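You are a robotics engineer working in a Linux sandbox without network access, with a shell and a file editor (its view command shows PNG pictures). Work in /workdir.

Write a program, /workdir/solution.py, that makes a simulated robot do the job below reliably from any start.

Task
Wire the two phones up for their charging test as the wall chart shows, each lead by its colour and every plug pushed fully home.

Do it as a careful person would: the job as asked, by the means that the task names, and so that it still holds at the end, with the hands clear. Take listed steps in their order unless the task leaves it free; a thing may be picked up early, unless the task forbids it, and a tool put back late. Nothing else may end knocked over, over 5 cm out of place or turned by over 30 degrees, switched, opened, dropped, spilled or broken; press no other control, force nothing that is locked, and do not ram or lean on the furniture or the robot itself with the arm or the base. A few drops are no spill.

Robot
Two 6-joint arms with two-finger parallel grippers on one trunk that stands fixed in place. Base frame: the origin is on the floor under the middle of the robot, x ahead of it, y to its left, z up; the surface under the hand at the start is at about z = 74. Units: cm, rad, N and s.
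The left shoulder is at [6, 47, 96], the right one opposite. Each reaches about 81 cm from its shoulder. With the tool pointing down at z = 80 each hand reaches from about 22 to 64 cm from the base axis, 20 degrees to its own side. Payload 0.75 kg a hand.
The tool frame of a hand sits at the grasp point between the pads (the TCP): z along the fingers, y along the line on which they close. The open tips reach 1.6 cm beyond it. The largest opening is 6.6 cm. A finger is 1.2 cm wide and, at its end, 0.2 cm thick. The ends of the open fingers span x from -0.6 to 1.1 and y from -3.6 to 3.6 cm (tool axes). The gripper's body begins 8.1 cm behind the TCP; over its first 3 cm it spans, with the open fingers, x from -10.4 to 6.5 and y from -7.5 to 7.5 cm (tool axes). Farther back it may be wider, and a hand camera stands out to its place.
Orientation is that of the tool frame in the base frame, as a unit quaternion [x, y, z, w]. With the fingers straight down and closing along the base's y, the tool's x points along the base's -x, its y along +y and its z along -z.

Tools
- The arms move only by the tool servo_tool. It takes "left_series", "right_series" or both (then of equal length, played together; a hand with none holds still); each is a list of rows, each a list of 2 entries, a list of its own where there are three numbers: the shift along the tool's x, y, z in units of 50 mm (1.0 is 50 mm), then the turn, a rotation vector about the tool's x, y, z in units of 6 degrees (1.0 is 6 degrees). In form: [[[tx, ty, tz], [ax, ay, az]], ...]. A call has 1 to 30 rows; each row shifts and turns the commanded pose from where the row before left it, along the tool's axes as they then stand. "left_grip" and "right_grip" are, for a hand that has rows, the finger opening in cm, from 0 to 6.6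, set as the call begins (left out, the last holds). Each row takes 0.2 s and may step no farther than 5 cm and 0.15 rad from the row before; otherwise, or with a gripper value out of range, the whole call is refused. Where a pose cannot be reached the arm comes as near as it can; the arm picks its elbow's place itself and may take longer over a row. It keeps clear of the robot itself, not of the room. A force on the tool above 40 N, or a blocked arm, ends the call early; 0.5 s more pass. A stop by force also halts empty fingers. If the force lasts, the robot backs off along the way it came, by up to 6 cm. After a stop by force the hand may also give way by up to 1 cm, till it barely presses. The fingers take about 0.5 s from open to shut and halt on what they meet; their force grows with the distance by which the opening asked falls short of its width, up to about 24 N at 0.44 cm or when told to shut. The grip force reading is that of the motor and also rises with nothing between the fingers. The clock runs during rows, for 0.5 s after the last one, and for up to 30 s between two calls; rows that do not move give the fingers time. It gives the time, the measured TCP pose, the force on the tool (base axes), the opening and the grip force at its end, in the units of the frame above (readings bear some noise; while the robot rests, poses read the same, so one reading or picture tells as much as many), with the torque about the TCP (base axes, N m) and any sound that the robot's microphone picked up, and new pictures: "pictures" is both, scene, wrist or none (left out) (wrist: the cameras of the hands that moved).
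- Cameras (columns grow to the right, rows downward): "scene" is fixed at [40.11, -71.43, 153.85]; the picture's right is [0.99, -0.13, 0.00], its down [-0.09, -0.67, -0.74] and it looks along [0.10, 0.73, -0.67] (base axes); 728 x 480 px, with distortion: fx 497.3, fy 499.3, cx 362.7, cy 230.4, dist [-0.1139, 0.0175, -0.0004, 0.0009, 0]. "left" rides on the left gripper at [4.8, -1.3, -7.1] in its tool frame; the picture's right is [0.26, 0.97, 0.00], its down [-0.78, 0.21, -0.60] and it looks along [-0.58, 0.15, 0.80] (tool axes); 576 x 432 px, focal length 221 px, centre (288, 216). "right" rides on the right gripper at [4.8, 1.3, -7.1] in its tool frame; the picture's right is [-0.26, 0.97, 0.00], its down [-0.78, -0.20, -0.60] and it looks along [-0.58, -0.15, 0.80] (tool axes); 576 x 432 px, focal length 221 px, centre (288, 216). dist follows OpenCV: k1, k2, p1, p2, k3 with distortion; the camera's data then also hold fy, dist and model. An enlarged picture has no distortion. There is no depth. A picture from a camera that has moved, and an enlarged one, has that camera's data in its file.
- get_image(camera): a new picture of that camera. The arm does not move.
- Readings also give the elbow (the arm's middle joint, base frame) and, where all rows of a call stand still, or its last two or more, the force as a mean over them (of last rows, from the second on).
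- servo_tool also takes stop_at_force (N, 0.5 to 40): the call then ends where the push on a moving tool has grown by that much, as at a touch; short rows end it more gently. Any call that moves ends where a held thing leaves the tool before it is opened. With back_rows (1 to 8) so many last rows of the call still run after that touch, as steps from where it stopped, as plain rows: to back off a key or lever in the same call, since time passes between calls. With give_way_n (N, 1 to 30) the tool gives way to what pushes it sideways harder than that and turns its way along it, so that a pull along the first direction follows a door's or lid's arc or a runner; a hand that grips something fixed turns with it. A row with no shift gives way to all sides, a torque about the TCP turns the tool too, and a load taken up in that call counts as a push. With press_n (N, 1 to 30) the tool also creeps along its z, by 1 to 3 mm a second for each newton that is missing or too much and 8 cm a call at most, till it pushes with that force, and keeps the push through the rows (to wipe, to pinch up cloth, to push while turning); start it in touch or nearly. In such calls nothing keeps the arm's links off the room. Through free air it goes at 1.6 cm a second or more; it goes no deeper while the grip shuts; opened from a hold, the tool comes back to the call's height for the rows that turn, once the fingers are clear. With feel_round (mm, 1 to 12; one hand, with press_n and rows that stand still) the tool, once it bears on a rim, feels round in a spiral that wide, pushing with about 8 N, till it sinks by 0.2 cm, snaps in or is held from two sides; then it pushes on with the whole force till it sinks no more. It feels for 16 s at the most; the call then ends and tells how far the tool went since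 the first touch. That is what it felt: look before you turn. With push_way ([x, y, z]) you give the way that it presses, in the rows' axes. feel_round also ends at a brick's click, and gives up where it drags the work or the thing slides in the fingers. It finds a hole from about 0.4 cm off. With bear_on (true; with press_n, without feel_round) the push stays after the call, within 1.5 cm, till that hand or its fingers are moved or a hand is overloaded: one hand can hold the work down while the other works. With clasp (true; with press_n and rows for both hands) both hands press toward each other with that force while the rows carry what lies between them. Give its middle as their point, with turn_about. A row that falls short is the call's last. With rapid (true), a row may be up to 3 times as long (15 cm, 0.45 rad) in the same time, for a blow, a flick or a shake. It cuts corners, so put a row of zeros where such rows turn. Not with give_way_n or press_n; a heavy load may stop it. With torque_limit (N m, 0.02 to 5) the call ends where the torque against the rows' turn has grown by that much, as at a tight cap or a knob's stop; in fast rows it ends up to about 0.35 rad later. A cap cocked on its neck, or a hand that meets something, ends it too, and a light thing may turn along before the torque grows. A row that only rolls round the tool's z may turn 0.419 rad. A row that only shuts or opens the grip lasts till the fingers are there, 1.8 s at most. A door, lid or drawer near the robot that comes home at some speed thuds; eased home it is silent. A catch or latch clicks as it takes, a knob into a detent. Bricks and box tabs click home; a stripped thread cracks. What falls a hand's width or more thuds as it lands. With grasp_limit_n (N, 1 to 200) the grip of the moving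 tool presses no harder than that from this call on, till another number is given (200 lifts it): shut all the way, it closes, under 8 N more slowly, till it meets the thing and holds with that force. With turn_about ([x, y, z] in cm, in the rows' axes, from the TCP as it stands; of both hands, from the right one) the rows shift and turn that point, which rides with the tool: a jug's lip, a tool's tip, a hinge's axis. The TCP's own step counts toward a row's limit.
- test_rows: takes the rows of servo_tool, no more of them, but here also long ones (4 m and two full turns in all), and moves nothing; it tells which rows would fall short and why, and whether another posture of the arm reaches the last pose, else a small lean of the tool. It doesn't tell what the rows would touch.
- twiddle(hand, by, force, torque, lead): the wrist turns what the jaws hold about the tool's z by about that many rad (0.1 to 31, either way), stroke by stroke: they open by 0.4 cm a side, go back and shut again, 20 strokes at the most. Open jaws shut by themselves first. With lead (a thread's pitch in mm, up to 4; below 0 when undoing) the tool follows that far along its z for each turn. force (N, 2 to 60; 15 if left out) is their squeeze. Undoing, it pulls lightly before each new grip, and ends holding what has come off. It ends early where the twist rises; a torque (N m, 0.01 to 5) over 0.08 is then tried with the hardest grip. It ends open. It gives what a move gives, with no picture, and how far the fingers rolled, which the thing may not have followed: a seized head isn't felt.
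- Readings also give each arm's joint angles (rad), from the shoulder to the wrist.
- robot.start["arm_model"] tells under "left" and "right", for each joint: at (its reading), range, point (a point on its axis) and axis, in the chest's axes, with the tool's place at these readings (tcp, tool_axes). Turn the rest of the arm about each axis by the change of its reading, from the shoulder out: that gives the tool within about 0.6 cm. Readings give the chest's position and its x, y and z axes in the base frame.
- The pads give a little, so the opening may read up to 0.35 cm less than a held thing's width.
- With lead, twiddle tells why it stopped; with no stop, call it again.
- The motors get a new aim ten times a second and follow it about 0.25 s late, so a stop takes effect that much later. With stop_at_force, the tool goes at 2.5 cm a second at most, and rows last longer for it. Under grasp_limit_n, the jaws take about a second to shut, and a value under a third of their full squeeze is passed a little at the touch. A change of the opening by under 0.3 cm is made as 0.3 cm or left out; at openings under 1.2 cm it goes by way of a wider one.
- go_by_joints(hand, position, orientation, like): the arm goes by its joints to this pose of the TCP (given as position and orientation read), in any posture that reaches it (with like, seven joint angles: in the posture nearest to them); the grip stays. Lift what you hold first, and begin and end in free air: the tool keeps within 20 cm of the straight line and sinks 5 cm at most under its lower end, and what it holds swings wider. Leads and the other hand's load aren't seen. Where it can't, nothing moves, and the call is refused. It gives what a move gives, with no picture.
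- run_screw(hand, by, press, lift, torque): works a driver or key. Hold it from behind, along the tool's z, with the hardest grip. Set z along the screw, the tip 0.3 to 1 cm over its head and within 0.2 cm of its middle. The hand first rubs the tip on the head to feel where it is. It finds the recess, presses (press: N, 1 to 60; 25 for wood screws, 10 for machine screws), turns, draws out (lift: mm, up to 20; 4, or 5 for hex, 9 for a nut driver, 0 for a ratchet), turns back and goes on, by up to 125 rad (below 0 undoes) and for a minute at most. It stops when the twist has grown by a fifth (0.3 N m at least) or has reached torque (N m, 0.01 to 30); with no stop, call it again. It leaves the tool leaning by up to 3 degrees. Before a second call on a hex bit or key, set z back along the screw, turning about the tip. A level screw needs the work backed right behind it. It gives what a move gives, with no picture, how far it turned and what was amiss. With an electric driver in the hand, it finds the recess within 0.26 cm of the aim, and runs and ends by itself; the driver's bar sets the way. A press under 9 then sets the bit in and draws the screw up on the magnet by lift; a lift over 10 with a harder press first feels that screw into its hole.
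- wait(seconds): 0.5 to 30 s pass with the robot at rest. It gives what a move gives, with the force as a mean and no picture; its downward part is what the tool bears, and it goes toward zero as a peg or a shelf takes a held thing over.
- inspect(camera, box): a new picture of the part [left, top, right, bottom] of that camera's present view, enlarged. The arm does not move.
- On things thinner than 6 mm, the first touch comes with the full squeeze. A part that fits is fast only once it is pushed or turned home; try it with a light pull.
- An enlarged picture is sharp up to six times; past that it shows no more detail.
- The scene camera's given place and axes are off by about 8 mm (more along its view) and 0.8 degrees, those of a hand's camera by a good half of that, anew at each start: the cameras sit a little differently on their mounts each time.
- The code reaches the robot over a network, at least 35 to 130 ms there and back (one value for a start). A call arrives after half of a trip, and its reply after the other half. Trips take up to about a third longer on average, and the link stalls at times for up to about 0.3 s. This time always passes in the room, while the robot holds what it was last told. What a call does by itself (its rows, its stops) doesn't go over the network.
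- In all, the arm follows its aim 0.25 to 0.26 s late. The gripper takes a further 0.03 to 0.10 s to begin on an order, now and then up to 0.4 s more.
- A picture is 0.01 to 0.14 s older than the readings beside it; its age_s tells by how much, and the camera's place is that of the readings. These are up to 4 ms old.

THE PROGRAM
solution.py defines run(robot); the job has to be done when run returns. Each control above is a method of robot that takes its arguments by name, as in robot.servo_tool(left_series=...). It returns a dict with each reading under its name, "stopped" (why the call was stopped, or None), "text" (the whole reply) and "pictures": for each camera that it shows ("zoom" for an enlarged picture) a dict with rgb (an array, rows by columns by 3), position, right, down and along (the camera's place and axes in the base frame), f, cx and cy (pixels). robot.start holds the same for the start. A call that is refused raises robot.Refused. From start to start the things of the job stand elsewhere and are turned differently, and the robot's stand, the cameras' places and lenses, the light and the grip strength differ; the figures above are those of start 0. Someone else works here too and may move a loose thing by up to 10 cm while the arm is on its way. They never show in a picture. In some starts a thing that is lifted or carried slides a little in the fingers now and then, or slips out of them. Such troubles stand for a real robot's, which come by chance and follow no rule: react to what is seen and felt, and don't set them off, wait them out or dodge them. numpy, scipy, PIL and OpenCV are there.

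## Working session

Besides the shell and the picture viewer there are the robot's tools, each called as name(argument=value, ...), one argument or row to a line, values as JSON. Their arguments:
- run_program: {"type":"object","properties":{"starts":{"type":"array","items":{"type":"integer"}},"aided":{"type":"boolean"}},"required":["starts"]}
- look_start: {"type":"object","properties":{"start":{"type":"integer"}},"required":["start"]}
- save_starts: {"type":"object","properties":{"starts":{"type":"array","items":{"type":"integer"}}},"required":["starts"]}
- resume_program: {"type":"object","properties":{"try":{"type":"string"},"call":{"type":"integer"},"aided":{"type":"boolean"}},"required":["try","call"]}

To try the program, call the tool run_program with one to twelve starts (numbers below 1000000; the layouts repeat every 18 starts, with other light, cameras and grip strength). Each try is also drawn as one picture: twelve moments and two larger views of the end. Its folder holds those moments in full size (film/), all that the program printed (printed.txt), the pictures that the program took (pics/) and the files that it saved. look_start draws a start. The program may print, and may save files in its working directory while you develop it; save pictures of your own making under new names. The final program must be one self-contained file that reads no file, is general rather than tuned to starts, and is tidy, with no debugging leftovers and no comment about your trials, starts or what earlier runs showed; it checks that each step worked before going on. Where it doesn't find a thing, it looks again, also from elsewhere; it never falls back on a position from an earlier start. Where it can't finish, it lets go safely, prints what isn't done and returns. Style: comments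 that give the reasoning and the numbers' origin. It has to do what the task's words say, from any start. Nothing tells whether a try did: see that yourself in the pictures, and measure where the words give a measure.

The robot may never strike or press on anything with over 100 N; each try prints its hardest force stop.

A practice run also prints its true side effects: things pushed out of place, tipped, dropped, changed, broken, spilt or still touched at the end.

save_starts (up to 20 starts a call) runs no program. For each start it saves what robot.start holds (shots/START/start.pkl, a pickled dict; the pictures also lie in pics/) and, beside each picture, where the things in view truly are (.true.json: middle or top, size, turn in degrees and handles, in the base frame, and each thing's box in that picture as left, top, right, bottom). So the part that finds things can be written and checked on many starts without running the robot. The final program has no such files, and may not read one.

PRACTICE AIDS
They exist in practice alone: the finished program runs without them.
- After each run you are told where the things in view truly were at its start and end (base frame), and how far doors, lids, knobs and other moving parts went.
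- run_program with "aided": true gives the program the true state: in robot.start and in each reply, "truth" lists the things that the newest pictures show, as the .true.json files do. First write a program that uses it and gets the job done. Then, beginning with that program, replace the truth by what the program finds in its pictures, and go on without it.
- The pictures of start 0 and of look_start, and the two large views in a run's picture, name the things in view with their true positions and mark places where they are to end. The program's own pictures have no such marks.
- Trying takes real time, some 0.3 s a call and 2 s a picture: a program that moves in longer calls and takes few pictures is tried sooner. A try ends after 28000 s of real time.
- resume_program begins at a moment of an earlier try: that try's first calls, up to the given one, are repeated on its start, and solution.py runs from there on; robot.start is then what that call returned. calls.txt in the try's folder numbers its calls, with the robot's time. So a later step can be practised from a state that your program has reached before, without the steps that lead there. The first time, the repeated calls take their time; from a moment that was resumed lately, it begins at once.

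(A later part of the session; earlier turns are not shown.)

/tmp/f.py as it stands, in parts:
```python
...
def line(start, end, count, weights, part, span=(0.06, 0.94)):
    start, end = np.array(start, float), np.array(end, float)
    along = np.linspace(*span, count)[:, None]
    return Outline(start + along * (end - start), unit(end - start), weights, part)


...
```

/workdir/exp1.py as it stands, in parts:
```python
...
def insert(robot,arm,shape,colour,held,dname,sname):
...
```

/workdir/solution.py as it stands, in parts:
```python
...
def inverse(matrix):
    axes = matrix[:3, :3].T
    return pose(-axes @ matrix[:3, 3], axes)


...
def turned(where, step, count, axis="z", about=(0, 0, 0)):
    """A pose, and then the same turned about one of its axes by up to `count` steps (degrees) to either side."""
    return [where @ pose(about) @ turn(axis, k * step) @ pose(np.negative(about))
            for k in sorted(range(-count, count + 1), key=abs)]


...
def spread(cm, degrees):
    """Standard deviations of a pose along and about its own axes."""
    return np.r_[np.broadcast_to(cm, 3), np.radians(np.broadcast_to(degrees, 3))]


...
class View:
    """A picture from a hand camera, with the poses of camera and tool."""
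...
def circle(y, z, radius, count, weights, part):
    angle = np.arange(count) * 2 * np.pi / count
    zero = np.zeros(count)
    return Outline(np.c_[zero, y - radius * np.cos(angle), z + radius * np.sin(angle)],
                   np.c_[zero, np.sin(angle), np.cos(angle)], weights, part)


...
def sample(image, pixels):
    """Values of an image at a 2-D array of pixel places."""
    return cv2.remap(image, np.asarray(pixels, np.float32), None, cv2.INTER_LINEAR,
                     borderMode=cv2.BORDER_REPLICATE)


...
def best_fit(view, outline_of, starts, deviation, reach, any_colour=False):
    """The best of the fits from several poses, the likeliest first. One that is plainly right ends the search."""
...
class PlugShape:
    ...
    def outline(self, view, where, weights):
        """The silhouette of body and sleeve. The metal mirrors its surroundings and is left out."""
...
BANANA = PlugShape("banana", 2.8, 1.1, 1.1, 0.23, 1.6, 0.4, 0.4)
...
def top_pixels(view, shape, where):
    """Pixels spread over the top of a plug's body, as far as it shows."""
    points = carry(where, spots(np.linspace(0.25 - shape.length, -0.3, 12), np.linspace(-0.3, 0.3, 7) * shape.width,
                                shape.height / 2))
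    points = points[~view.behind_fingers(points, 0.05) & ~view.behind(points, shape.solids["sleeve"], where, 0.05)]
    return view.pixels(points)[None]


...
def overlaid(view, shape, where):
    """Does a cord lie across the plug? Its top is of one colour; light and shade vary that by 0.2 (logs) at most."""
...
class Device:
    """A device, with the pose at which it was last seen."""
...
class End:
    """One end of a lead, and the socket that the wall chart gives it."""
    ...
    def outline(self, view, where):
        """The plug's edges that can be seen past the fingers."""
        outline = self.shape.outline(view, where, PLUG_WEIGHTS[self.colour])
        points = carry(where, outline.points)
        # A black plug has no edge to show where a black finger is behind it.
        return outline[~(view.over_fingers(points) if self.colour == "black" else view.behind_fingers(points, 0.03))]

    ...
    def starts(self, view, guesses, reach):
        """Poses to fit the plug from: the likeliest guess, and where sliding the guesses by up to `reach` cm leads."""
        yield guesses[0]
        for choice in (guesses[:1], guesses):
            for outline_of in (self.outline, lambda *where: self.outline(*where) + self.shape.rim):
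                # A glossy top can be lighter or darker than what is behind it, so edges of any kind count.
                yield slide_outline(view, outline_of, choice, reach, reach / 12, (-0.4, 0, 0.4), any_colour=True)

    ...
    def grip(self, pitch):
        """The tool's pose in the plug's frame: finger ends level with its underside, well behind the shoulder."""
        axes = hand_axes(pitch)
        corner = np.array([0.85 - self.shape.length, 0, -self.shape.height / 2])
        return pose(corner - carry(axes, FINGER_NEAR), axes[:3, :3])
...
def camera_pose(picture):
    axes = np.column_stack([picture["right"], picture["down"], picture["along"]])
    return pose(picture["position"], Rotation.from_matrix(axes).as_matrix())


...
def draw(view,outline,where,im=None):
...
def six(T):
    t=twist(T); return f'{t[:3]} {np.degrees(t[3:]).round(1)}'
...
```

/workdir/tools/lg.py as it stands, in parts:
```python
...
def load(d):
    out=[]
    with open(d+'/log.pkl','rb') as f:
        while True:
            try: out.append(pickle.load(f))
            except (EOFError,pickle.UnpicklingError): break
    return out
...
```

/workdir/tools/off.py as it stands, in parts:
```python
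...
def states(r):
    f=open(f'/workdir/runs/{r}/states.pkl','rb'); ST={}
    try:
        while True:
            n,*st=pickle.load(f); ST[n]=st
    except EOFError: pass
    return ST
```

View /workdir/view/a.png

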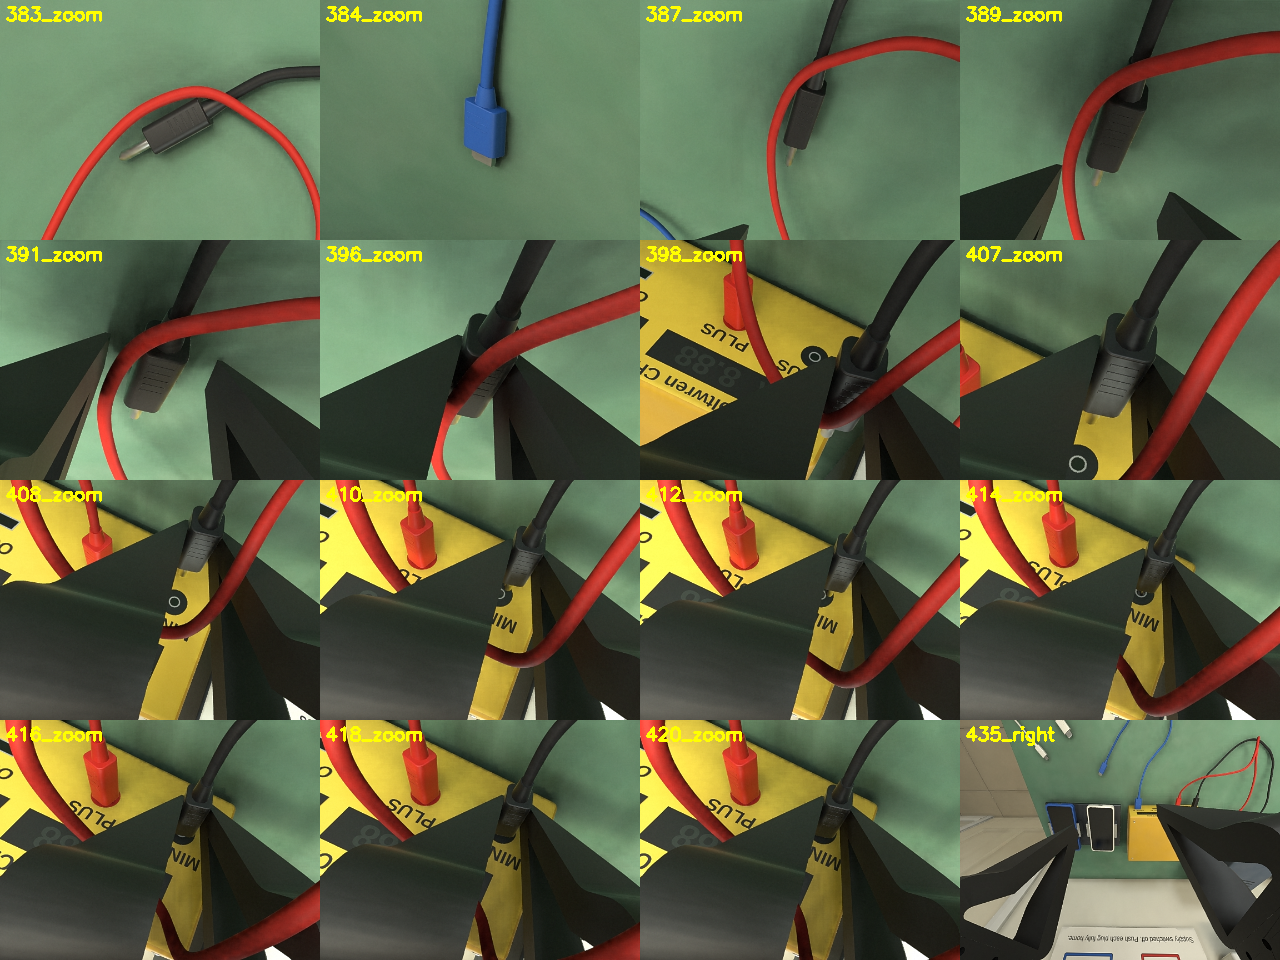

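View /workdir/runs/053_start10815/film/08_631s.png

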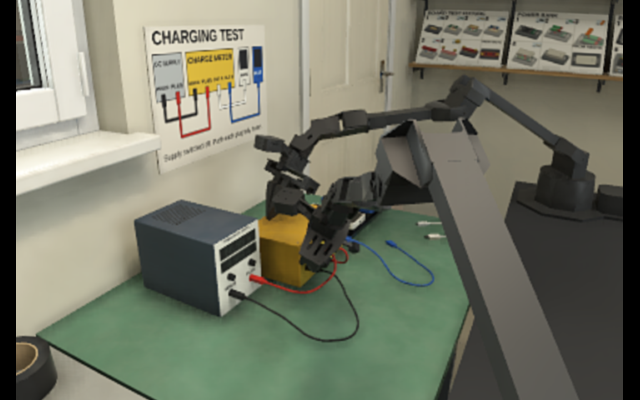

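```bash
cd /workdir && cat src/55_overview.py; grep -n "def overlaid" -A32 src/*.py
```

```text
# ---------------------------------------------------------------------------
# The bench from above: which plug should go in next, and where one can wait.
# ---------------------------------------------------------------------------


def bow(first, second):
    """Points along a lead whose plugs are at these poses. The cord is stiff and takes a smooth bow."""
    tails = [carry(plug, (-3.5, 0, 0)) for plug in (first, second)]
    out = 0.6 * np.sqrt(max(CORD_LENGTH ** 2 - np.sum((tails[0] - tails[1]) ** 2), 100))
    t = np.linspace(0, 1, 40)[:, None]
    return ((1 - t) ** 3 * tails[0] + 3 * t * (1 - t) ** 2 * (tails[0] - out * first[:3, 0])
            + 3 * t ** 2 * (1 - t) * (tails[1] - out * second[:3, 0]) + t ** 3 * tails[1])


def waist(plug):
    """Where the fingers take a plug."""
    return carry(plug, (-1.6, 0, 0))


class Overview:
    """The loose plugs as a hand sees them from above.

    The cord of a plug that is in hangs over the bench, and a finger that
    presses it down levers that plug loose. So no plug should be left to lie
    where another one's cord will hang. And a lead of the left wing must not
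    get linked with one of the right: they are too short for that.
    """

    def __init__(self, hand, ends, y):
        """Look from over y, and from elsewhere while a plug of the hand's own wing is missing."""
        self.hand, self.ends = hand, ends
        loose = sorted((end for end in ends if not end.home), key=lambda end: end.socket()[1, 3])
        leads = {colour: [end for end in loose if end.colour == colour] for colour in {end.colour for end in loose}}
        found, sought, plans = {colour: [] for colour in leads}, sorted(leads), []
        for x, aside in ((39.5, 0), (46, 0), (32, 0), (42, -14), (42, 14)):
            if sought:
                plans.append(Plan(hand.look_down(x, y + aside * hand.sign)))
                for colour in sought:
                    self.seek(plans[-1], leads[colour], found[colour], y + aside * hand.sign)
                sought = [colour for colour in sought
                          if leads[colour][0].wing == hand.sign and len(found[colour]) < len(leads[colour])]
        self.plan = plans[0]
        self.plugs = {}  # poses by end
        self.crowded = {}  # by end: is another cord in the fingers' way?
        for colour, lead in leads.items():
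            for rank, end in enumerate(lead):
                fitting = [plug for plug in found[colour] if plug[0] is end.shape]
                fitting.sort(key=lambda plug: plug[1][1, 3])
                if fitting:
                    # Of two banana plugs the left one goes to the left socket, so the lead isn't twisted.
                    _, self.plugs[end], self.crowded[end] = (
                        fitting[rank] if len(fitting) == len(lead) == 2
                        else min(fitting, key=lambda plug: abs(plug[1][1, 3] - end.socket()[1, 3])))

    def seek(self, plan, lead, found, y):
        """Add to `found` this lead's loose plugs near y, each checked in a close view: (shape, pose, crowded)."""
        end = lead[0]
        solids = [(box_solid((-4.5, -1.6, -1.5), (0, 1.6, 1.5)), other.socket()) for other in self.ends if other.home]
        solids += [(box_solid((-4.5, -1.0, -1.0), (1.0, 1.0, 1.0)), plug) for _, plug, _ in found]
        for device in self.hand.devices:
            depth, half, height = DEVICE_SIZES[device.name]
            solids.append((box_solid((-0.8, -half - 0.8, 0), (depth + 0.8, half + 0.8, height + 0.5)), device.pose))
        for middle in plan.plugs(end.colour, solids)[:4]:
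            if abs(middle[1, 3] - y) < 30 and len(found) < len(lead):
                view = self.hand.look_at(carry(middle, spots((-3, 3), (-3, 3), 0)))
                rival, fit = self.identify(view, end, middle)
                shape = rival.shape
                keep(fit); note(self.hand, "loose", end.colour, shape.name, six(fit.pose), [round(fit.share, 2)], fit.count, crowded(view, shape, fit.pose), overlaid(view, shape, fit.pose), filled(view, shape, fit.pose))  #dev
                if fit.share > 0.55 and fit.count > 45 and filled(view, shape, fit.pose):
                    lying = upright(*fit.pose[:2, 3], TABLE + shape.height / 2, heading(fit.pose))
                    found.append((shape, lying @ turn("x", rival.roll_for(fit.pose)), crowded(view, shape, fit.pose)))

    @staticmethod
    def identify(view, end, middle):
        """Which end of this lead fits the plug in the view best: (end, fit). One that lies flat is the likeliest."""
        best, found = -np.inf, None
        for roll in (0, 30, -30):
            for rival in [end] if end.shape is end.partner.shape else [end, end.partner]:
                fit = rival.fit_lying(view, middle, roll)
                # A wide plug on the table has the outline of a small one that floats 3 cm over it.
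                floating = max(0.0, abs(fit.pose[2, 3] - TABLE - rival.shape.height / 2) - 1.0)
                merit = fit.share - 0.1 * floating - 0.1 * bool(roll)
                if merit > best:
                    best, found = merit, (rival, fit)
            if best > 0.88:
                break
        return found

    def course(self, end):
        """Points under this end's cord, once the plug is in."""
        far = self.plugs.get(end.partner, end.partner.socket())
        return np.vstack([carry(end.socket(), spots(-np.arange(13.0), 0, 0)), bow(end.socket(), far)])

    def leeway(self, end):
        """How far this end's plug lies from the cords of other leads that are in. Over 6 cm it is all the same."""
        return min([6.0] + [nearest(waist(self.plugs[end]), self.course(other))
                            for other in self.ends if other.home and other.colour != end.colour])

    def beyond(self, end, y):
        """The loose plugs of the other wing that this end would be past, or abreast of, at y."""
        return [other for other, plug in self.plugs.items()
                if other.wing != end.wing and end.wing * (y - plug[1, 3]) < 1]

    def tangle(self):
        """Are the two wings' inner leads crossed, or hooked through each other? Gives (end, past), or None.

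        That end's lead is on top at the foremost crossing, which is undone by
        lifting it back. Of a hook this leaves one crossing, and the plug then lies `past` the other one.
        """
        ys = {end: plug[1, 3] for end, plug in self.plugs.items()}
        pair = [min((end for end in ys if end.wing == wing), key=lambda end: wing * ys[end], default=None)
                for wing in (1, -1)]
        if None in pair:
            return None
        gap, moves = ys[pair[0]] - ys[pair[1]], pair[0].moves + pair[1].moves
        # Leads whose plugs are 14 cm apart do not meet, as they are laid out.
        if moves > 1 or gap > (1 if moves or any(end.partner.home for end in pair) else 14):
            return None
        x, y, _ = (self.plugs[pair[0]] + self.plugs[pair[1]])[:3, 3] / 2
        self.hand.look_down(28, y)
        plan = Plan(self.hand.look_at(spots((x - 25, x + 2), (y - 10, y + 10), TABLE)))
        pieces = {end: plan.pieces(end.colour, other.colour, waist(self.plugs[end]))
                  for end, other in (pair, pair[::-1])}
        note(self.hand, "TANGLE", gap, list(pieces.values()))  #dev
        upper, lower = sorted(pair, key=pieces.get)
        if gap < 1:
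            return upper, None
        return (upper, lower) if pieces[upper][0] > 1 else None

    def covered_by(self, end):
        """The plugs that have to make way for this end, unless moved twice already."""
        y = end.socket()[1, 3]

        def in_way(other, plug):
            if other.colour == end.colour:
                return other is not end and self.side(end) * (y - plug[1, 3]) < 2.5
            # The plug that is to go in next has to come over this lead's finished bow from outside.
            enclosed = other.after is end and end.partner.home and end.spans(plug)
            return enclosed or other in self.beyond(end, y) or nearest(waist(plug), self.course(end)) < 3.0
        return [other for other, plug in self.plugs.items() if other.moves < 2 and in_way(other, plug)]

    def shuts_in(self, end):
        """Would this end close its bow round a loose plug whose socket is outside it, or leave no other choice?

        Carried out of the bow, that plug would drag it along and pull one of its ends out.
        """
        return any(end.spans(plug) and not end.spans(other.socket())
                   and (end.partner.home or other.partner.home and other.spans(end.socket()))
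                   for other, plug in self.plugs.items() if other.colour != end.colour)

    def side(self, end):
        """1 if this end goes to the left of its partner, else -1."""
        return 1 if end.socket()[1, 3] > end.partner.socket()[1, 3] else -1

    def hemmed_in(self, end):
        """Should this plug first be moved from where it lies? After two moves only failed grips count."""
        return end.snagged or end.fumbles > 1 or self.crowded[end] and end.moves < 2

    def hindrance(self, end):
        """0 if this end can go in now. Worst of all is to carry it across its own lead."""
        crossing = (end.partner in self.plugs
                    and self.side(end) * (end.socket()[1, 3] - self.plugs[end.partner][1, 3]) < 5)
        return 6 * crossing + 3.5 * self.shuts_in(end) + 2 * self.hemmed_in(end) + len(self.covered_by(end))

    def spots_for(self, end, pull, shunned=(), past=None):
        """Poses at which this end's plug can wait, the best first.

        They are bare all round, off the cords of the `shunned` ends, on its own wing (but beyond the end `past`)
        and near to where it lies; `pull` (0 to 1) says how far nearness to its socket counts instead.
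        """
        plug, socket = self.plugs[end], end.socket()
        places = spots(np.arange(34, 50.0), np.arange(-42, 43.0), plug[2, 3])
        waists = places - (1.6, 0, 0)
        worth = np.min([self.plan.room(waists) - 1.2] + [self.plan.room(waists + (x, 0, 0)) for x in (-2.5, 3)], axis=0)
        worth = 2 * np.minimum(worth, 1.8)
        for device in self.hand.devices:
            # Close to a front the cords hang high, and a plug that is let go may creep forward by 3 cm.
            half = DEVICE_SIZES[device.name][1]
            worth += 0.6 * np.minimum(nearest(places, carry(device.pose, spots(0, np.arange(-half, half), 0))), 9)
        for other in self.ends:
            limits = [self.plugs[other][1, 3]] if other in self.plugs else []
            if other.colour != end.colour and (other.home or other in (end.after, *shunned)):
                worth += np.minimum(nearest(waists, self.course(other)), 4.5)
                limits.append(other.socket()[1, 3])
            for y in limits if other.wing != end.wing else ():
                worth += (-4 if other is past else 2) * np.clip(end.wing * (places[:, 1] - y), -3, 3)
        # It keeps to its own side of its partner, and of the plug that goes in before it and that one's bow.
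        worth += np.clip(self.side(end) * (places[:, 1] - end.partner.socket()[1, 3]), -6, 6)
        if end.partner in self.plugs:
            worth += np.clip(self.side(end) * (places[:, 1] - self.plugs[end.partner][1, 3]), -4, 4)
        if end.after in self.plugs:
            y = self.plugs[end.after][1, 3]
            worth += 2 * np.clip(np.sign(plug[1, 3] - y) * (places[:, 1] - y), -3, 3)
            if end.after.partner.home:
                worth += 2 * np.clip(self.side(end.after) * (places[:, 1] - end.after.socket()[1, 3]), -3, 3)
        worth -= (1 - 0.7 * pull) * np.linalg.norm(places - plug[:3, 3], axis=1) / 6
        worth -= pull * np.abs(places[:, 1] - socket[1, 3]) / 12
        return [upright(*places[index], heading(socket)) for index in np.argsort(-worth)[:300:3]]
src/35_finding.py:161:def overlaid(view, shape, where):
src/35_finding.py-162-    """Does a cord lie across the plug? Its top is of one colour; light and shade vary that by 0.2 (logs) at most."""
src/35_finding.py-163-    pixels = top_pixels(view, shape, where)
src/35_finding.py-164-    if pixels.shape[1] < 20:
src/35_finding.py-165-        return False
src/35_finding.py-166-    logs = np.log(sample(cv2.GaussianBlur(view.rgb, (0, 0), 2), pixels)[0] + 12)
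src/35_finding.py-167-    logs -= np.median(logs, axis=0)
src/35_finding.py-168-    return np.percentile(np.abs(logs - 0.75 * logs.mean(1, keepdims=True)).max(1), 85) > 0.36
```

```bash
cd /workdir && python3 - <<'E'
import cv2,numpy as np
d='runs/053_start10815/film/'
ims=[]
for n in ('07_480s','08_631s','09_783s'):
    im=cv2.imread(d+n+'.png')[170:370,100:420]; im=cv2.resize(im,None,fx=1.4,fy=1.4)
    for x in (50,170,225): cv2.line(im,(x,0),(x,400),(0,255,255),1)
    cv2.line(im,(0,203),(500,203),(0,255,255),1)
    cv2.putText(im,n,(5,20),0,0.6,(0,0,255),2); ims.append(im)
top=np.hstack(ims)
p='runs/053_start10815/pics/'
b=np.hstack([cv2.resize(cv2.imread(p+n+'.png'),(672,504)) for n in('396_zoom','435_right')])
cv2.imwrite('view/a.png',np.vstack([top,b]))
E
sed -n 262,300p src/50_hand.py
```

```text
        see(pose) gives the plug's pose anew.
        """
        aim = pose(-2.2 * way) @ plug @ grip
        for attempt in range(5):
            if not self.arrive(aim, way, 3.0):
                raise Setback(f"the move to the plug ended early ({self.stop})")
            plug = see(plug)
            ahead, aside, above = carry(inverse(plug) @ self.tool, FINGER_NEAR) - carry(grip, FINGER_NEAR)
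            note(self, "take", np.array([ahead, aside, above]), six(inverse(plug) @ self.tool @ inverse(grip)), self.load[:3])  #dev
            # More than 8 N upward is the table, or a cord under the fingers: it is no use to aim lower.
            down = self.load[2] > 8
            if down and above > 1.5:
                raise Setback("something is in the fingers' way")
            if attempt and abs(ahead) < 0.33 and abs(aside) < 0.7 and (abs(above) < leeway or down and above < 0.55):
                break
            goal = shift(z=above + 0.15 if down else 0) @ plug @ grip
            aim = displaced(self.aim, difference(self.tool, goal))
        # The pads will centre the plug and turn it square to them.
        self.held = inverse(grip) @ untwist(twist(grip @ inverse(self.tool) @ plug) * (1, 0, 1, 0, 1, 0))
        if self.load[2] > 9:
            # Fingers that press hard on the mat stick to it as they shut.
            self.move(self.sprung(self.aim, self.load * (1 - 6 / self.load[2])), rest=1)
        if not self.play([], grip=0, rest=5):
            self.play([], grip=0, rest=5)
        end.snagged = self.opening + PAD_GIVE > gauge[1]
        if end.snagged or self.opening + PAD_GIVE < gauge[0]:
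            note(self, "opening", self.opening)  #dev
            self.let_go(end)
            raise Setback("a cord is caught in the fingers" if end.snagged else "the fingers have missed the plug")
        return plug

    def come_over(self, end, plug, grip):
        """Bring the open fingers over this grip on the plug that was seen at `plug`. Gives its pose anew, or None."""
        hover = self.hover(plug @ grip)
        self.rise()
        self.go(shift(z=8) @ hover, hover, rest=2, grip=end.shape.width + 1.8)
        return self.see_plug(end, plug)

    def grasp(self, end, plug, pitch, high=False):
```

View /workdir/view/a.png

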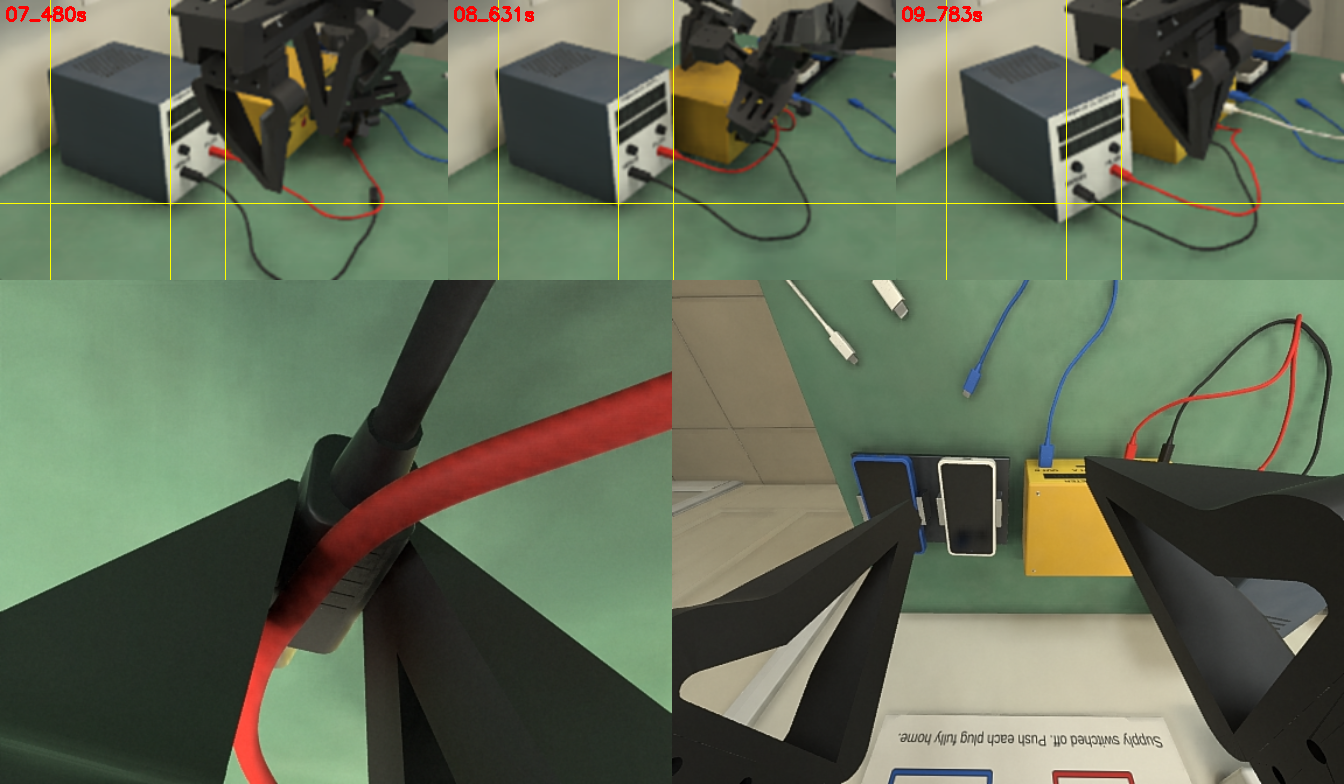

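```bash
cd /workdir && sed -n 1,168p src/35_finding.py; cat tools/dv.py | head -40
```

```text
# ---------------------------------------------------------------------------
# Finding things roughly, by their colours.
# ---------------------------------------------------------------------------


def ramp(values, zero, one):
    return np.clip((values - zero) / (one - zero), 0, 1).astype(np.float32)


def colour_maps(view):
    """How surely each pixel has each colour, from 0 to 1.

    Colours are taken relative to the green mat, which cancels the camera's
    cast and exposure. In logs of r / g and b / g, greys lie 0.25 and 0.15
    above the mat; white is 0.5 lighter than it and black 0.6 darker.
    """
    logs = np.log(cv2.GaussianBlur(view.rgb, (0, 0), 0.6) + 4.0)
    redness, blueness, light = logs[..., 0] - logs[..., 1], logs[..., 2] - logs[..., 1], logs[..., 1]
    mat = (redness < -0.03) & (blueness < 0.0) & (redness + blueness < -0.25) & (light > np.log(40))
    if mat.sum() > 200:
        redness, blueness, light = (plane - np.median(plane[mat]) for plane in (redness, blueness, light))
        # Sunlight falls on parts of the mat, so lightness is taken against the mat close by.
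        light = light - cv2.blur(light * mat, (41, 41)) / (cv2.blur(mat.astype(np.float32), (41, 41)) + 0.2)
    red = ramp(redness, 0.55, 0.9) * ramp(blueness, -0.5, -0.2)
    blue = ramp(blueness - 0.5 * redness, 0.25, 0.6) * ramp(light, -1.3, -0.9)
    yellow = ramp(blueness, -0.3, -0.6) * ramp(redness, 0.15, 0.3)
    plain = (1 - red) * (1 - blue) * (1 - yellow)
    grey = plain * ramp(redness + blueness, 0.12, 0.26)
    return {"red": red, "blue": blue, "yellow": yellow, "mat": plain - grey,
            "white": grey * ramp(light, -0.2, 0.05), "black": grey * ramp(light, -0.1, -0.35)}


def open_view(view):
    """1 where the picture is not taken up by the fingers, else 0."""
    columns, rows = np.meshgrid(*(np.arange(1.5, size, 4) for size in view.size))
    points = view.eye + 40.0 * unit(view.rays(np.c_[columns.ravel(), rows.ravel()]))
    free = ~view.behind_fingers(points, 0.1).reshape(rows.shape)
    return cv2.resize(free.astype(np.float32), tuple(int(size) for size in view.size))


# Places on and before each device, with the colour that shows there.
DEVICE_COLOURS = {
    "meter": [("yellow", spots(0, np.linspace(-9, 9, 8), (1.3, 2.5))),
              ("yellow", spots((0.5, 6, 12), (-9, 0, 9), 9.6)),
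              ("black", spots(0, (-7, -4.3, -1.5, 1.5, 4.3, 7), 7.34)),
              ("mat", spots((-2.5, -1), np.linspace(-11, 11, 8), 0))],
    "supply": [("white", spots(0, (-5.2, 0, 5.2), (1.4, 2.6, 4.5, 7.3))),
               ("black", spots(0, (-4.2, -1.4, 1.4, 4.2), (9.8, 12.3))),
               ("red", spots(0, (-3.5, -2.5), (3.7, 4.3))),
               ("mat", spots((-2.5, -1), np.linspace(-7, 7, 6), 0))],
    "holder": [("white", spots(0, (2.5, 3.5, 4.5, 6.5, 7.5, 8.5), (3.8, 4.4))),
               ("blue", spots(0, (-2.5, -3.5, -4.5, -6.5, -7.5, -8.5), (3.8, 4.4))),
               ("black", spots((2.5, 5), (-7.5, -5.5, -3.5, 3.5, 5.5, 7.5), 4.7)),
               ("mat", spots((-2.5, -1), np.linspace(-10, 10, 6), 0))],
}


def rough_device(view, name):
    """The device's likeliest place on the bench, trying all to a centimetre and 5 degrees."""
    colours, free = colour_maps(view), open_view(view)
    places = spots(np.arange(36, 72.0), np.arange(-52, 52.0), TABLE)[:, None]
    best, found = -1.0, None
    for degrees in range(-40, 41, 5):
        score = 0.0
        for colour, points in DEVICE_COLOURS[name]:
            pixels = view.pixels(places + carry(turn("z", degrees), points))
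            # A hidden spot speaks neither for nor against.
            seen = sample(free, pixels) * view.inside(pixels, 0)
            score = score + np.mean(seen * sample(colours[colour], pixels) + 0.25 * (1 - seen), axis=1)
        if score.max() > best:
            best, found = score.max(), upright(*places[score.argmax(), 0], degrees)
    return found


def plug_stencil(degrees, cell):
    """Weights that answer to a plug seen from above: body and cord, and nothing round its nose."""
    steps = np.arange(-24, 25) * cell
    x, y = np.meshgrid(steps, steps, indexing="ij")
    along, across, _ = np.moveaxis(carry(turn("z", -degrees), np.dstack([x, y, 0 * x])), -1, 0)
    across = np.abs(across)
    parts = ((0.75, (np.abs(along) < 1.15) & (across < 0.52)),
             (0.25, (along < -1.5) & (along > -3.2) & (across < 0.2)),
             (-0.35, (along > 2.0) & (along < 3.4) & (across < 0.9)),
             (-0.35, (np.abs(along) < 1.5) & (across > 1.4) & (across < 1.9)),
             (-0.3, (along < -2.2) & (along > -3.2) & (across > 0.7) & (across < 1.3)))
    return sum(weight * part / part.sum() for weight, part in parts).astype(np.float32)


class Plan:
    """A whole picture's colours, redrawn as a plan of the bench."""

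    CELL = 0.15

    def __init__(self, view):
        self.view = view
        self.points = np.stack(np.meshgrid(np.arange(16, 68, self.CELL), np.arange(-58, 58, self.CELL),
                                           [TABLE + 0.5], indexing="ij"), -1)[:, :, 0]
        pixels = view.pixels(self.points)
        seen = sample(open_view(view), pixels) * view.inside(pixels, 0)
        self.colours = {name: (sample(plane, pixels) * seen).astype(np.float32)
                        for name, plane in colour_maps(view).items()}

    def plugs(self, colour, solids):
        """Poses (of the body's middle) where a loose plug of that colour may lie, likeliest first.

        `solids` are (face planes, pose) of known things: what shows there is no loose plug.
        """
        headings = np.arange(-180, 180, 10)
        answers = np.array([cv2.filter2D(self.colours[colour], -1, plug_stencil(degrees, self.CELL))
                            for degrees in headings])
        score = answers.max(0) * ramp(cv2.blur(self.colours["mat"], (35, 35)), 0.15, 0.45)
        peaks = (score >= cv2.dilate(score, np.ones((13, 13)))) & (score > (0.5 if colour == "black" else 0.62))
        found = []
        for i, j in sorted(np.argwhere(peaks), key=lambda peak: -score[tuple(peak)]):
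            if not any(self.view.behind(self.points[i, j][None], solid, where)[0] for solid, where in solids):
                found.append(upright(*self.points[i, j], headings[answers[:, i, j].argmax()]))
        return found

    def pieces(self, colour, other, plug):
        """A cord shows cut where another lies on it. Gives the count of this colour's pieces that touch the other's,
        and the x to which the piece at the point `plug` reaches back."""
        own, beside = ((self.colours[name] > 0.5).astype(np.uint8) for name in (colour, other))
        if not own.any():
            return 0, np.inf
        _, labels, sizes, _ = cv2.connectedComponentsWithStats(own)
        touching = np.unique(labels[own * cv2.dilate(beside, np.ones((7, 7))) > 0])
        first = labels[own > 0][nearest(self.points[own > 0], plug[None]).argmin()]
        return np.sum(sizes[touching, cv2.CC_STAT_AREA] * self.CELL ** 2 > 0.5), self.points[labels == first, 0].min()

    def room(self, points):
        """For each point, how far (cm) the mat is seen to be bare all round it."""
        bare = (cv2.blur(self.colours["mat"], (3, 3)) > 0.6).astype(np.uint8)
        cells = (points[None, :, 1::-1] - self.points[0, 0, 1::-1]) / self.CELL
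        return sample(cv2.distanceTransform(bare, cv2.DIST_L2, 5), cells)[0] * self.CELL


def top_pixels(view, shape, where):
    """Pixels spread over the top of a plug's body, as far as it shows."""
    points = carry(where, spots(np.linspace(0.25 - shape.length, -0.3, 12), np.linspace(-0.3, 0.3, 7) * shape.width,
                                shape.height / 2))
    points = points[~view.behind_fingers(points, 0.05) & ~view.behind(points, shape.solids["sleeve"], where, 0.05)]
    return view.pixels(points)[None]


def filled(view, shape, where):
    """Is there a body within this outline? Two cords side by side have the same edges, but the mat between them."""
    pixels = top_pixels(view, shape, where)
    return pixels.size > 0 and sample(colour_maps(view)["mat"], pixels).mean() < 0.5


def crowded(view, shape, where):
    """Does another cord lie where the fingers would come down beside this plug, or on it?"""
    asides = np.linspace(0.25, 0.95, 5) + shape.width / 2
    points = carry(where, spots(np.linspace(-0.4 - shape.length, -0.2, 16), np.r_[asides, -asides], 0))
    points = points[~view.behind(points, shape.solids["body"], where, 0.15) & ~view.behind_fingers(points)]
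    bare = sample(colour_maps(view)["mat"], view.pixels(points)[None]) > 0.4 if len(points) else True
    return np.mean(bare) < 0.95 or overlaid(view, shape, where)


def overlaid(view, shape, where):
    """Does a cord lie across the plug? Its top is of one colour; light and shade vary that by 0.2 (logs) at most."""
    pixels = top_pixels(view, shape, where)
    if pixels.shape[1] < 20:
        return False
    logs = np.log(sample(cv2.GaussianBlur(view.rgb, (0, 0), 2), pixels)[0] + 12)
    logs -= np.median(logs, axis=0)
    return np.percentile(np.abs(logs - 0.75 * logs.mean(1, keepdims=True)).max(1), 85) > 0.36
import sys,glob; sys.path.insert(0,'/workdir/tools'); from mont import mont; from lg import rundir
d=rundir(sys.argv[1]); fs=[]
for a in sys.argv[4:]:
    lo,hi=(map(int,a.split('-')) if '-' in a else (int(a),int(a)))
    fs+=[f for f in sorted(glob.glob(d+'/dbg/*.jpg')) if lo<=int(f[-8:-4])<=hi]
mont(fs,'/workdir/view/a.png',int(sys.argv[2]),float(sys.argv[3]),[f[-8:-4] for f in fs])
```

```bash
cd /workdir && sed -n 1,90p src/20_view.py; cat src/38_bench.py
```

```text
# ---------------------------------------------------------------------------
# Pictures, and fitting a known shape to their edges.
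# ---------------------------------------------------------------------------

# Weights on (r, g, b) whose sum is higher inside an outline than outside it.
DARKER = (-0.33, -0.34, -0.33)
BRIGHTER = (0.33, 0.34, 0.33)
LESS_GREEN = (0.0, -1.0, 0.0)
MORE_RED = (1.0, 0.0, 0.0)
REDDER = (0.8, -0.8, 0.0)
BLUER = (-0.7, -0.2, 0.9)
MORE_BLUE = (0.0, 0.0, 1.0)
YELLOWER = (0.6, 0.2, -0.8)


class View:
    """A picture from a hand camera, with the poses of camera and tool."""

    def __init__(self, picture, tool, mount, opening):
        self.rgb = np.asarray(picture["rgb"], np.float32)
        self.f = picture["f"]
        # The given centre counts from the picture's corner, arrays from a pixel's middle.
        self.centre = np.array([picture["cx"], picture["cy"]]) - 0.5
        self.size = np.array(self.rgb.shape[1::-1])
        self.tool = tool
        self.camera = tool @ mount
        self.eye = self.camera[:3, 3]
        self.opening = opening

    def painted(self, tint, weights):
        """The same view in plain grey, but for what has this tint (0 to 1 by pixel), which gets these weights."""
        view = copy.copy(self)
        view.rgb = 128 + 100 * tint[..., None] * np.float32(weights)
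        return view

    def pixels(self, points):
        local = (np.asarray(points, float) - self.eye) @ self.camera[:3, :3]
        return self.centre + self.f * local[..., :2] / np.maximum(local[..., 2:], 0.1)

    def rays(self, pixels):
        flat = (np.asarray(pixels, float) - self.centre) / self.f
        return np.concatenate([flat, np.ones_like(flat[..., :1])], -1) @ self.camera[:3, :3].T

    def inside(self, pixels, margin=3):
        return np.all((pixels > margin) & (pixels < self.size - 1 - margin), axis=-1)

    def behind(self, points, solid, where, margin=0.0):
        """Which points does a convex solid (its face planes, posed at `where`) hide?"""
        back = inverse(where)
        start = solid[:, :3] @ carry(back, self.eye) + solid[:, 3] - margin
        slope = carry(back, points) @ solid[:, :3].T + solid[:, 3] - margin - start
        with np.errstate(divide="ignore", invalid="ignore"):
            crossing = -start / slope
        enter = np.where(slope < 0, crossing, 0.0).max(-1)
        leave = np.where(slope > 0, crossing, 1.0).min(-1)
        return enter < np.minimum(leave, 1.0)

    def behind_fingers(self, points, margin=0.08):
        hidden = np.zeros(len(points), bool)
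        for side in (-1, 1):
            where = self.tool @ shift(y=side * self.opening / 2)
            for solid in FINGER_SOLIDS[side]:
                hidden |= self.behind(points, solid, where, margin)
        return hidden

    def over_fingers(self, points, margin=0.08):
        """Which points show in the picture where a finger is, before it or behind it?"""
        return self.behind_fingers(self.eye + 40.0 * unit(points - self.eye), margin)


class Outline:
    """Points on a thing's edges, in its own frame.

    Each has the edge's direction (the inside lies to its left, as the camera
    sees it), colour weights that tell inside from outside, and a part name.
    """

    def __init__(self, points, tangents, weights, part):
        self.points = np.asarray(points, float).reshape(-1, 3)
        self.tangents = np.broadcast_to(tangents, self.points.shape)
        self.weights = np.broadcast_to(weights, self.points.shape)
        self.parts = np.broadcast_to(part, len(self.points))

    def __add__(self, other):
        return Outline(*(np.concatenate([a, b]) for a, b in zip(self.columns(), other.columns())))

    def __getitem__(self, chosen):
        return Outline(*(column[chosen] for column in self.columns()))

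    def columns(self):


# ---------------------------------------------------------------------------
# The devices and the leads' ends.
# ---------------------------------------------------------------------------


class Setback(Exception):
    """A step did not work; the text says which."""


class Miss(Setback):
    """One try at a socket did not work; another can be made with the same grip."""


class Device:
    """A device, with the pose at which it was last seen."""

    def __init__(self, name):
        self.name, self.pose = name, None
        self.sure = False  # it has been seen since anything last went amiss
        self.ends = []

    def level(self):
        self.pose = upright(*self.pose[:2, 3], TABLE, heading(self.pose))

    def edges(self, *plugs):
        """Gives outline_of(view, pose): what the fingers, its own plugs and these (shape, pose) do not hide."""
        plugs += tuple((end.shape, end.socket()) for end in self.ends if end.home)

        def outline_of(view, where):
            outline = DEVICE_OUTLINES[self.name]
            points = carry(where, outline.points)
            # A printed stroke has to be three pixels wide to show two edges.
            hidden = (outline.parts == "print") & (view.f / np.linalg.norm(points - view.eye, axis=1) < 22)
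            hidden |= view.behind_fingers(points, 0.04)
            for shape, place in plugs:
                for solid in (*shape.solids.values(), shape.cord()):
                    hidden |= view.behind(points, solid, place, 0.08)
            return outline[~hidden]
        return outline_of

    def spot(self, view):
        """Seek the device all over a whole picture. True if it is found."""
        edges = self.edges()
        # The supply's front is narrow, so its colours tell little of how it is turned.
        guesses = turned(rough_device(view, self.name), *((6, 4) if self.name == "supply" else (4, 3)))
        # The distance is the least sure, so the fit is begun from several.
        starts = [slide_outline(view, edges, guesses, 2.1, 0.3, [depth]) for depth in (0, -1.5, 1.5, -3, 3, 4.5)]
        fit = max((fit_outline(view, edges, start, spread(1.5, (4, 4, 5)), 0.5) for start in starts),
                  key=lambda fit: fit.share)
        keep(fit); note(None, "spot", self.name, six(fit.pose), fit.share, fit.count)  #dev
        found = fit.share > 0.58 and fit.count > 65
        if found:
            self.pose, self.sure = fit.pose, True
        return found

    def renew(self, view, reach, *plugs):
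        """Measure the pose anew in a close view; it is known to `reach` cm. True if the view shows enough for that."""
        edges = self.edges(*plugs)
        trust = spread(reach, (0.3 + reach / 3, 0.3 + reach / 3, 0.5 + 1.5 * reach))

        def search(span):
            guesses = turned(self.pose, 3, span > 1.5)
            start = slide_outline(view, edges, guesses, span, span / 10, np.linspace(-span, span, 5))
            return fit_outline(view, edges, self.pose, trust, max(0.15, span / 4), start=start)
        near, far = search(reach / 3), search(reach)
        # Where little of it shows, a wide search can take one line for another, so it has to do clearly better.
        fit = far if far.share > near.share + 0.04 else near
        keep(fit); self.fit = (round(fit.share, 2), fit.count)  #dev
        if fit.share > 0.55 and fit.count >= 8:
            self.pose = fit.pose
            return True
        if fit.in_view > 30 or reach > 1.5:
            note(None, "socket lost", fit.share, fit.count)  #dev
            raise Setback("the device is not where it was")
        return False


class End:
    """One end of a lead, and the socket that the wall chart gives it."""

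    def __init__(self, colour, shape, device, label):
        self.colour, self.shape, self.device, self.label = colour, shape, device, label
        device.ends.append(self)
        self.place = shift(0, *SOCKETS[device.name][label])
        self.partner = None  # the lead's other end
        self.after = None  # an end that has to go in before this one
        self.wing = 1 if shape is BANANA else -1  # its lead hangs to the left of the meter's middle, or to the right
        self.roll = 0  # degrees: a round pin goes in at any roll, which frees the hand to lean sideways
        self.hand, self.pitch = None, None  # how it was put in
        self.home = False
        self.snagged = False  # the last grip on it caught another cord as well
        self.fumbles = 0  # grips in a row that did not take
        self.moves, self.setbacks = 0, 0
        self.trouble = "it was not tried"

    def __str__(self):
        return f"{self.colour} {self.shape.name} plug into {self.device.name} {self.label}"

    def socket(self):
        """The plug's pose when it is home."""
        return self.device.pose @ self.place @ turn("x", self.roll)

    def spans(self, where):
        """Is this pose, from left to right, between the lead's two sockets?"""
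        return (where - self.socket())[1, 3] * (where - self.partner.socket())[1, 3] < 0

    def front(self):
        """The part of the device's front round the socket."""
        return carry(self.device.pose @ self.place, spots(0, (-8, 8), (-3.8, 3.0)))

    def outline(self, view, where):
        """The plug's edges that can be seen past the fingers."""
        outline = self.shape.outline(view, where, PLUG_WEIGHTS[self.colour])
        points = carry(where, outline.points)
        # A black plug has no edge to show where a black finger is behind it.
        return outline[~(view.over_fingers(points) if self.colour == "black" else view.behind_fingers(points, 0.03))]

    def outline_at_socket(self, view, where):
        """Without the shoulder, which is lost against a socket of the plug's own colour."""
        outline = self.outline(view, where)
        return outline if self.shape is WIDE else outline[outline.points[:, 0] < -0.5]

    def starts(self, view, guesses, reach):
        """Poses to fit the plug from: the likeliest guess, and where sliding the guesses by up to `reach` cm leads."""
        yield guesses[0]
        for choice in (guesses[:1], guesses):
            for outline_of in (self.outline, lambda *where: self.outline(*where) + self.shape.rim):
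                # A glossy top can be lighter or darker than what is behind it, so edges of any kind count.
                yield slide_outline(view, outline_of, choice, reach, reach / 12, (-0.4, 0, 0.4), any_colour=True)

    def coloured_starts(self, view, groups, reach):
        """The starts for each group of guesses, less those that lie on a plug of another colour."""
        colours = colour_maps(view)
        spine = spots(np.linspace(-1.6 - self.shape.length, -0.3, 24), (-0.1, 0, 0.1), 0)
        for start in itertools.chain(*(self.starts(view, group, reach) for group in groups)):
            pixels = view.pixels(carry(start, spine))[None]
            shares = {colour: sample(colours[colour], pixels).mean() for colour in PLUG_WEIGHTS}
            # Gloss or a cord across it can hide the colour of two thirds of a plug, and deep shade all of it.
            if shares[self.colour] > 0.2 or max(shares.values()) < 0.4:
                yield start
        painted = view.painted(colours[self.colour], PLUG_WEIGHTS[self.colour])
        yield slide_outline(painted, self.outline, groups[0], reach, 0.12)

    def right_way_round(self, view, fit):
        """This fit of the lying plug, or the one turned end for end if that is the likelier.

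        The body looks the same from both ends, and a bright tip can pass for the sleeve; but the sleeve has a cord.
        """
        tint, tail = colour_maps(view)[self.colour] * open_view(view), shift(x=-self.shape.length - self.shape.SLEEVE)
        cords = carry_all(np.array(turned(tail, 5, 6)), spots(-np.linspace(0.3, 1.3, 8), 0, 0))

        def merit(fit):
            pixels = view.pixels(carry(fit.pose, cords))
            return fit.share + 0.3 * np.mean(sample(tint, pixels) * view.inside(pixels), axis=1).max()
        reverse = fit.pose @ shift(x=-self.shape.length) @ turn("z", 180)
        return max(fit, fit_outline(view, self.outline, reverse, spread(0.7, (3, 3, 8)), 0.3), key=merit)

    def fit_lying(self, view, middle, roll):
        """Fit the plug at about this roll, from the rough pose of its body's middle, whose heading may be reversed."""
        ways = [[guess @ shift(x=self.shape.length / 2) @ turn("x", roll)
                 for guess in turned(middle @ turn("z", degrees), 7, 3)] for degrees in (0, 180)]
        starts = (slide_outline(view, self.outline, guesses, reach, reach / 10, (-1, 0, 1))
                  for reach in (0.7, 1.5) for guesses in ways)
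        trust = spread(0.7, (10 if roll else 3, 3, 8))
        return self.right_way_round(view, best_fit(view, self.outline, starts, trust, 0.3))

    def roll_for(self, where):
        """By how many degrees the hand should roll to take the plug that lies at this pose.

        The pads square it if they are within 20 degrees of its sides. Past 28 degrees a finger would meet the table.
        """
        roll = Rotation.from_matrix(where[:3, :3]).as_euler("ZYX", degrees=True)[2]
        if self.shape.round:
            roll = (roll + 45) % 90 - 45
        return np.clip(roll, -28, 28) if abs(roll) > 8 else 0

    def grip(self, pitch):
        """The tool's pose in the plug's frame: finger ends level with its underside, well behind the shoulder."""
        axes = hand_axes(pitch)
        corner = np.array([0.85 - self.shape.length, 0, -self.shape.height / 2])
        return pose(corner - carry(axes, FINGER_NEAR), axes[:3, :3])
```

```bash
cd /workdir && cat tools/lg.py; cat > tools/ov1.py <<'E'
import sys,glob,json,pickle,cv2,numpy as np
sys.path.insert(0,'/workdir')
import solution as S
from solution import *
f=open('runs/054_start10815/states.pkl','rb'); st=pickle.load(f); mount=st[1][0]['mount']
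j=json.load(open('runs/053_start10815/pics/396_zoom.json')); j['rgb']=cv2.imread('runs/053_start10815/pics/396_zoom.png')[...,::-1]
cam=camera_pose(j); tool=cam@inverse(mount)
view=View(j,tool,mount,BANANA.width-0.1)
dev=Device('meter'); end=End('black',BANANA,dev,'MINUS')
ims=[]
for pitch in (46,52,58):
    held=inverse(end.grip(pitch))
    guesses = turned(view.tool @ held, 4, 6, "y", (-end.shape.length / 2, 0, 0))
    trust = spread((.4, .4 / 5, .4), (1.6, 4.8, 1.6))
    fit=best_fit(view,end.outline,end.starts(view,guesses,0.5),trust,0.12,any_colour=True)
    px=top_pixels(view,BANANA,fit.pose)
    logs = np.log(sample(cv2.GaussianBlur(view.rgb, (0, 0), 2), px)[0] + 12); logs -= np.median(logs, axis=0)
    v=np.abs(logs - 0.75 * logs.mean(1, keepdims=True)).max(1)
    print(pitch,fit.share,fit.count,px.shape,np.percentile(v,(50,70,85,95)),overlaid(view,BANANA,fit.pose),six(inverse(held)@inverse(view.tool)@fit.pose))
    im=draw(view,end.outline(view,fit.pose),fit.pose)
    for p in px[0]: cv2.circle(im,(int(p[0]),int(p[1])),2,(255,255,0),-1)
    ims.append(im[:,100:476,::-1])
cv2.imwrite('view/a.png',np.hstack(ims))
E
python3 tools/ov1.py
```

```text
import pickle, glob, numpy as np, json
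from PIL import Image
def rundir(a):
    a=str(a).split('.'); return glob.glob(f'/workdir/runs/{int(a[0]):03d}_start'+(a[1] if len(a)>1 else '*'))[0]
def load(d):
    out=[]
    with open(d+'/log.pkl','rb') as f:
        while True:
            try: out.append(pickle.load(f))
            except (EOFError,pickle.UnpicklingError): break
    return out
def pic(d,n,cam=None):
    f=glob.glob(f'{d}/pics/{n:03d}_{cam or "*"}.png')[0]
    c=json.load(open(f[:-4]+'.json'))
    c={k:(np.array(v) if isinstance(v,list) else v) for k,v in c.items()}
    c['rgb']=np.array(Image.open(f).convert('RGB'))
    return c
import cv2
def getpic(L,n,cam=None):
    P=L[n][3]['pictures']; c=dict(P[cam] if cam else list(P.values())[0])
    c['rgb']=cv2.imdecode(c['rgb'],1); return c
if __name__=='__main__':
    import sys; from mont import mont
    L=load(rundir(sys.argv[1])); ims=[];lab=[]
    for a in sys.argv[4:]:
        lo,hi=(map(int,a.split('-')) if '-' in a else (int(a),int(a)))
        for n in range(lo,min(hi+1,len(L))):
            for c in L[n][3]['pictures']: ims.append(getpic(L,n,c)['rgb']); lab.append(f'{n} {c}')
    mont(ims,'view/a.png',int(sys.argv[2]),float(sys.argv[3]),lab)
46 0.775 31 (1, 84, 2) [0.29 0.33 0.35 0.42] False [-0.09  0.01  0.45] [  0.  -19.1  -0.7]
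52 0.7631578947368421 29 (1, 84, 2) [0.29 0.33 0.35 0.41] False [-0.01  0.01  0.25] [  0.1 -12.8  -0.6]
58 0.7777777777777778 28 (1, 84, 2) [0.28 0.32 0.35 0.42] False [-0.01 -0.01  0.06] [ 0.4 -5.9 -0.5]
```

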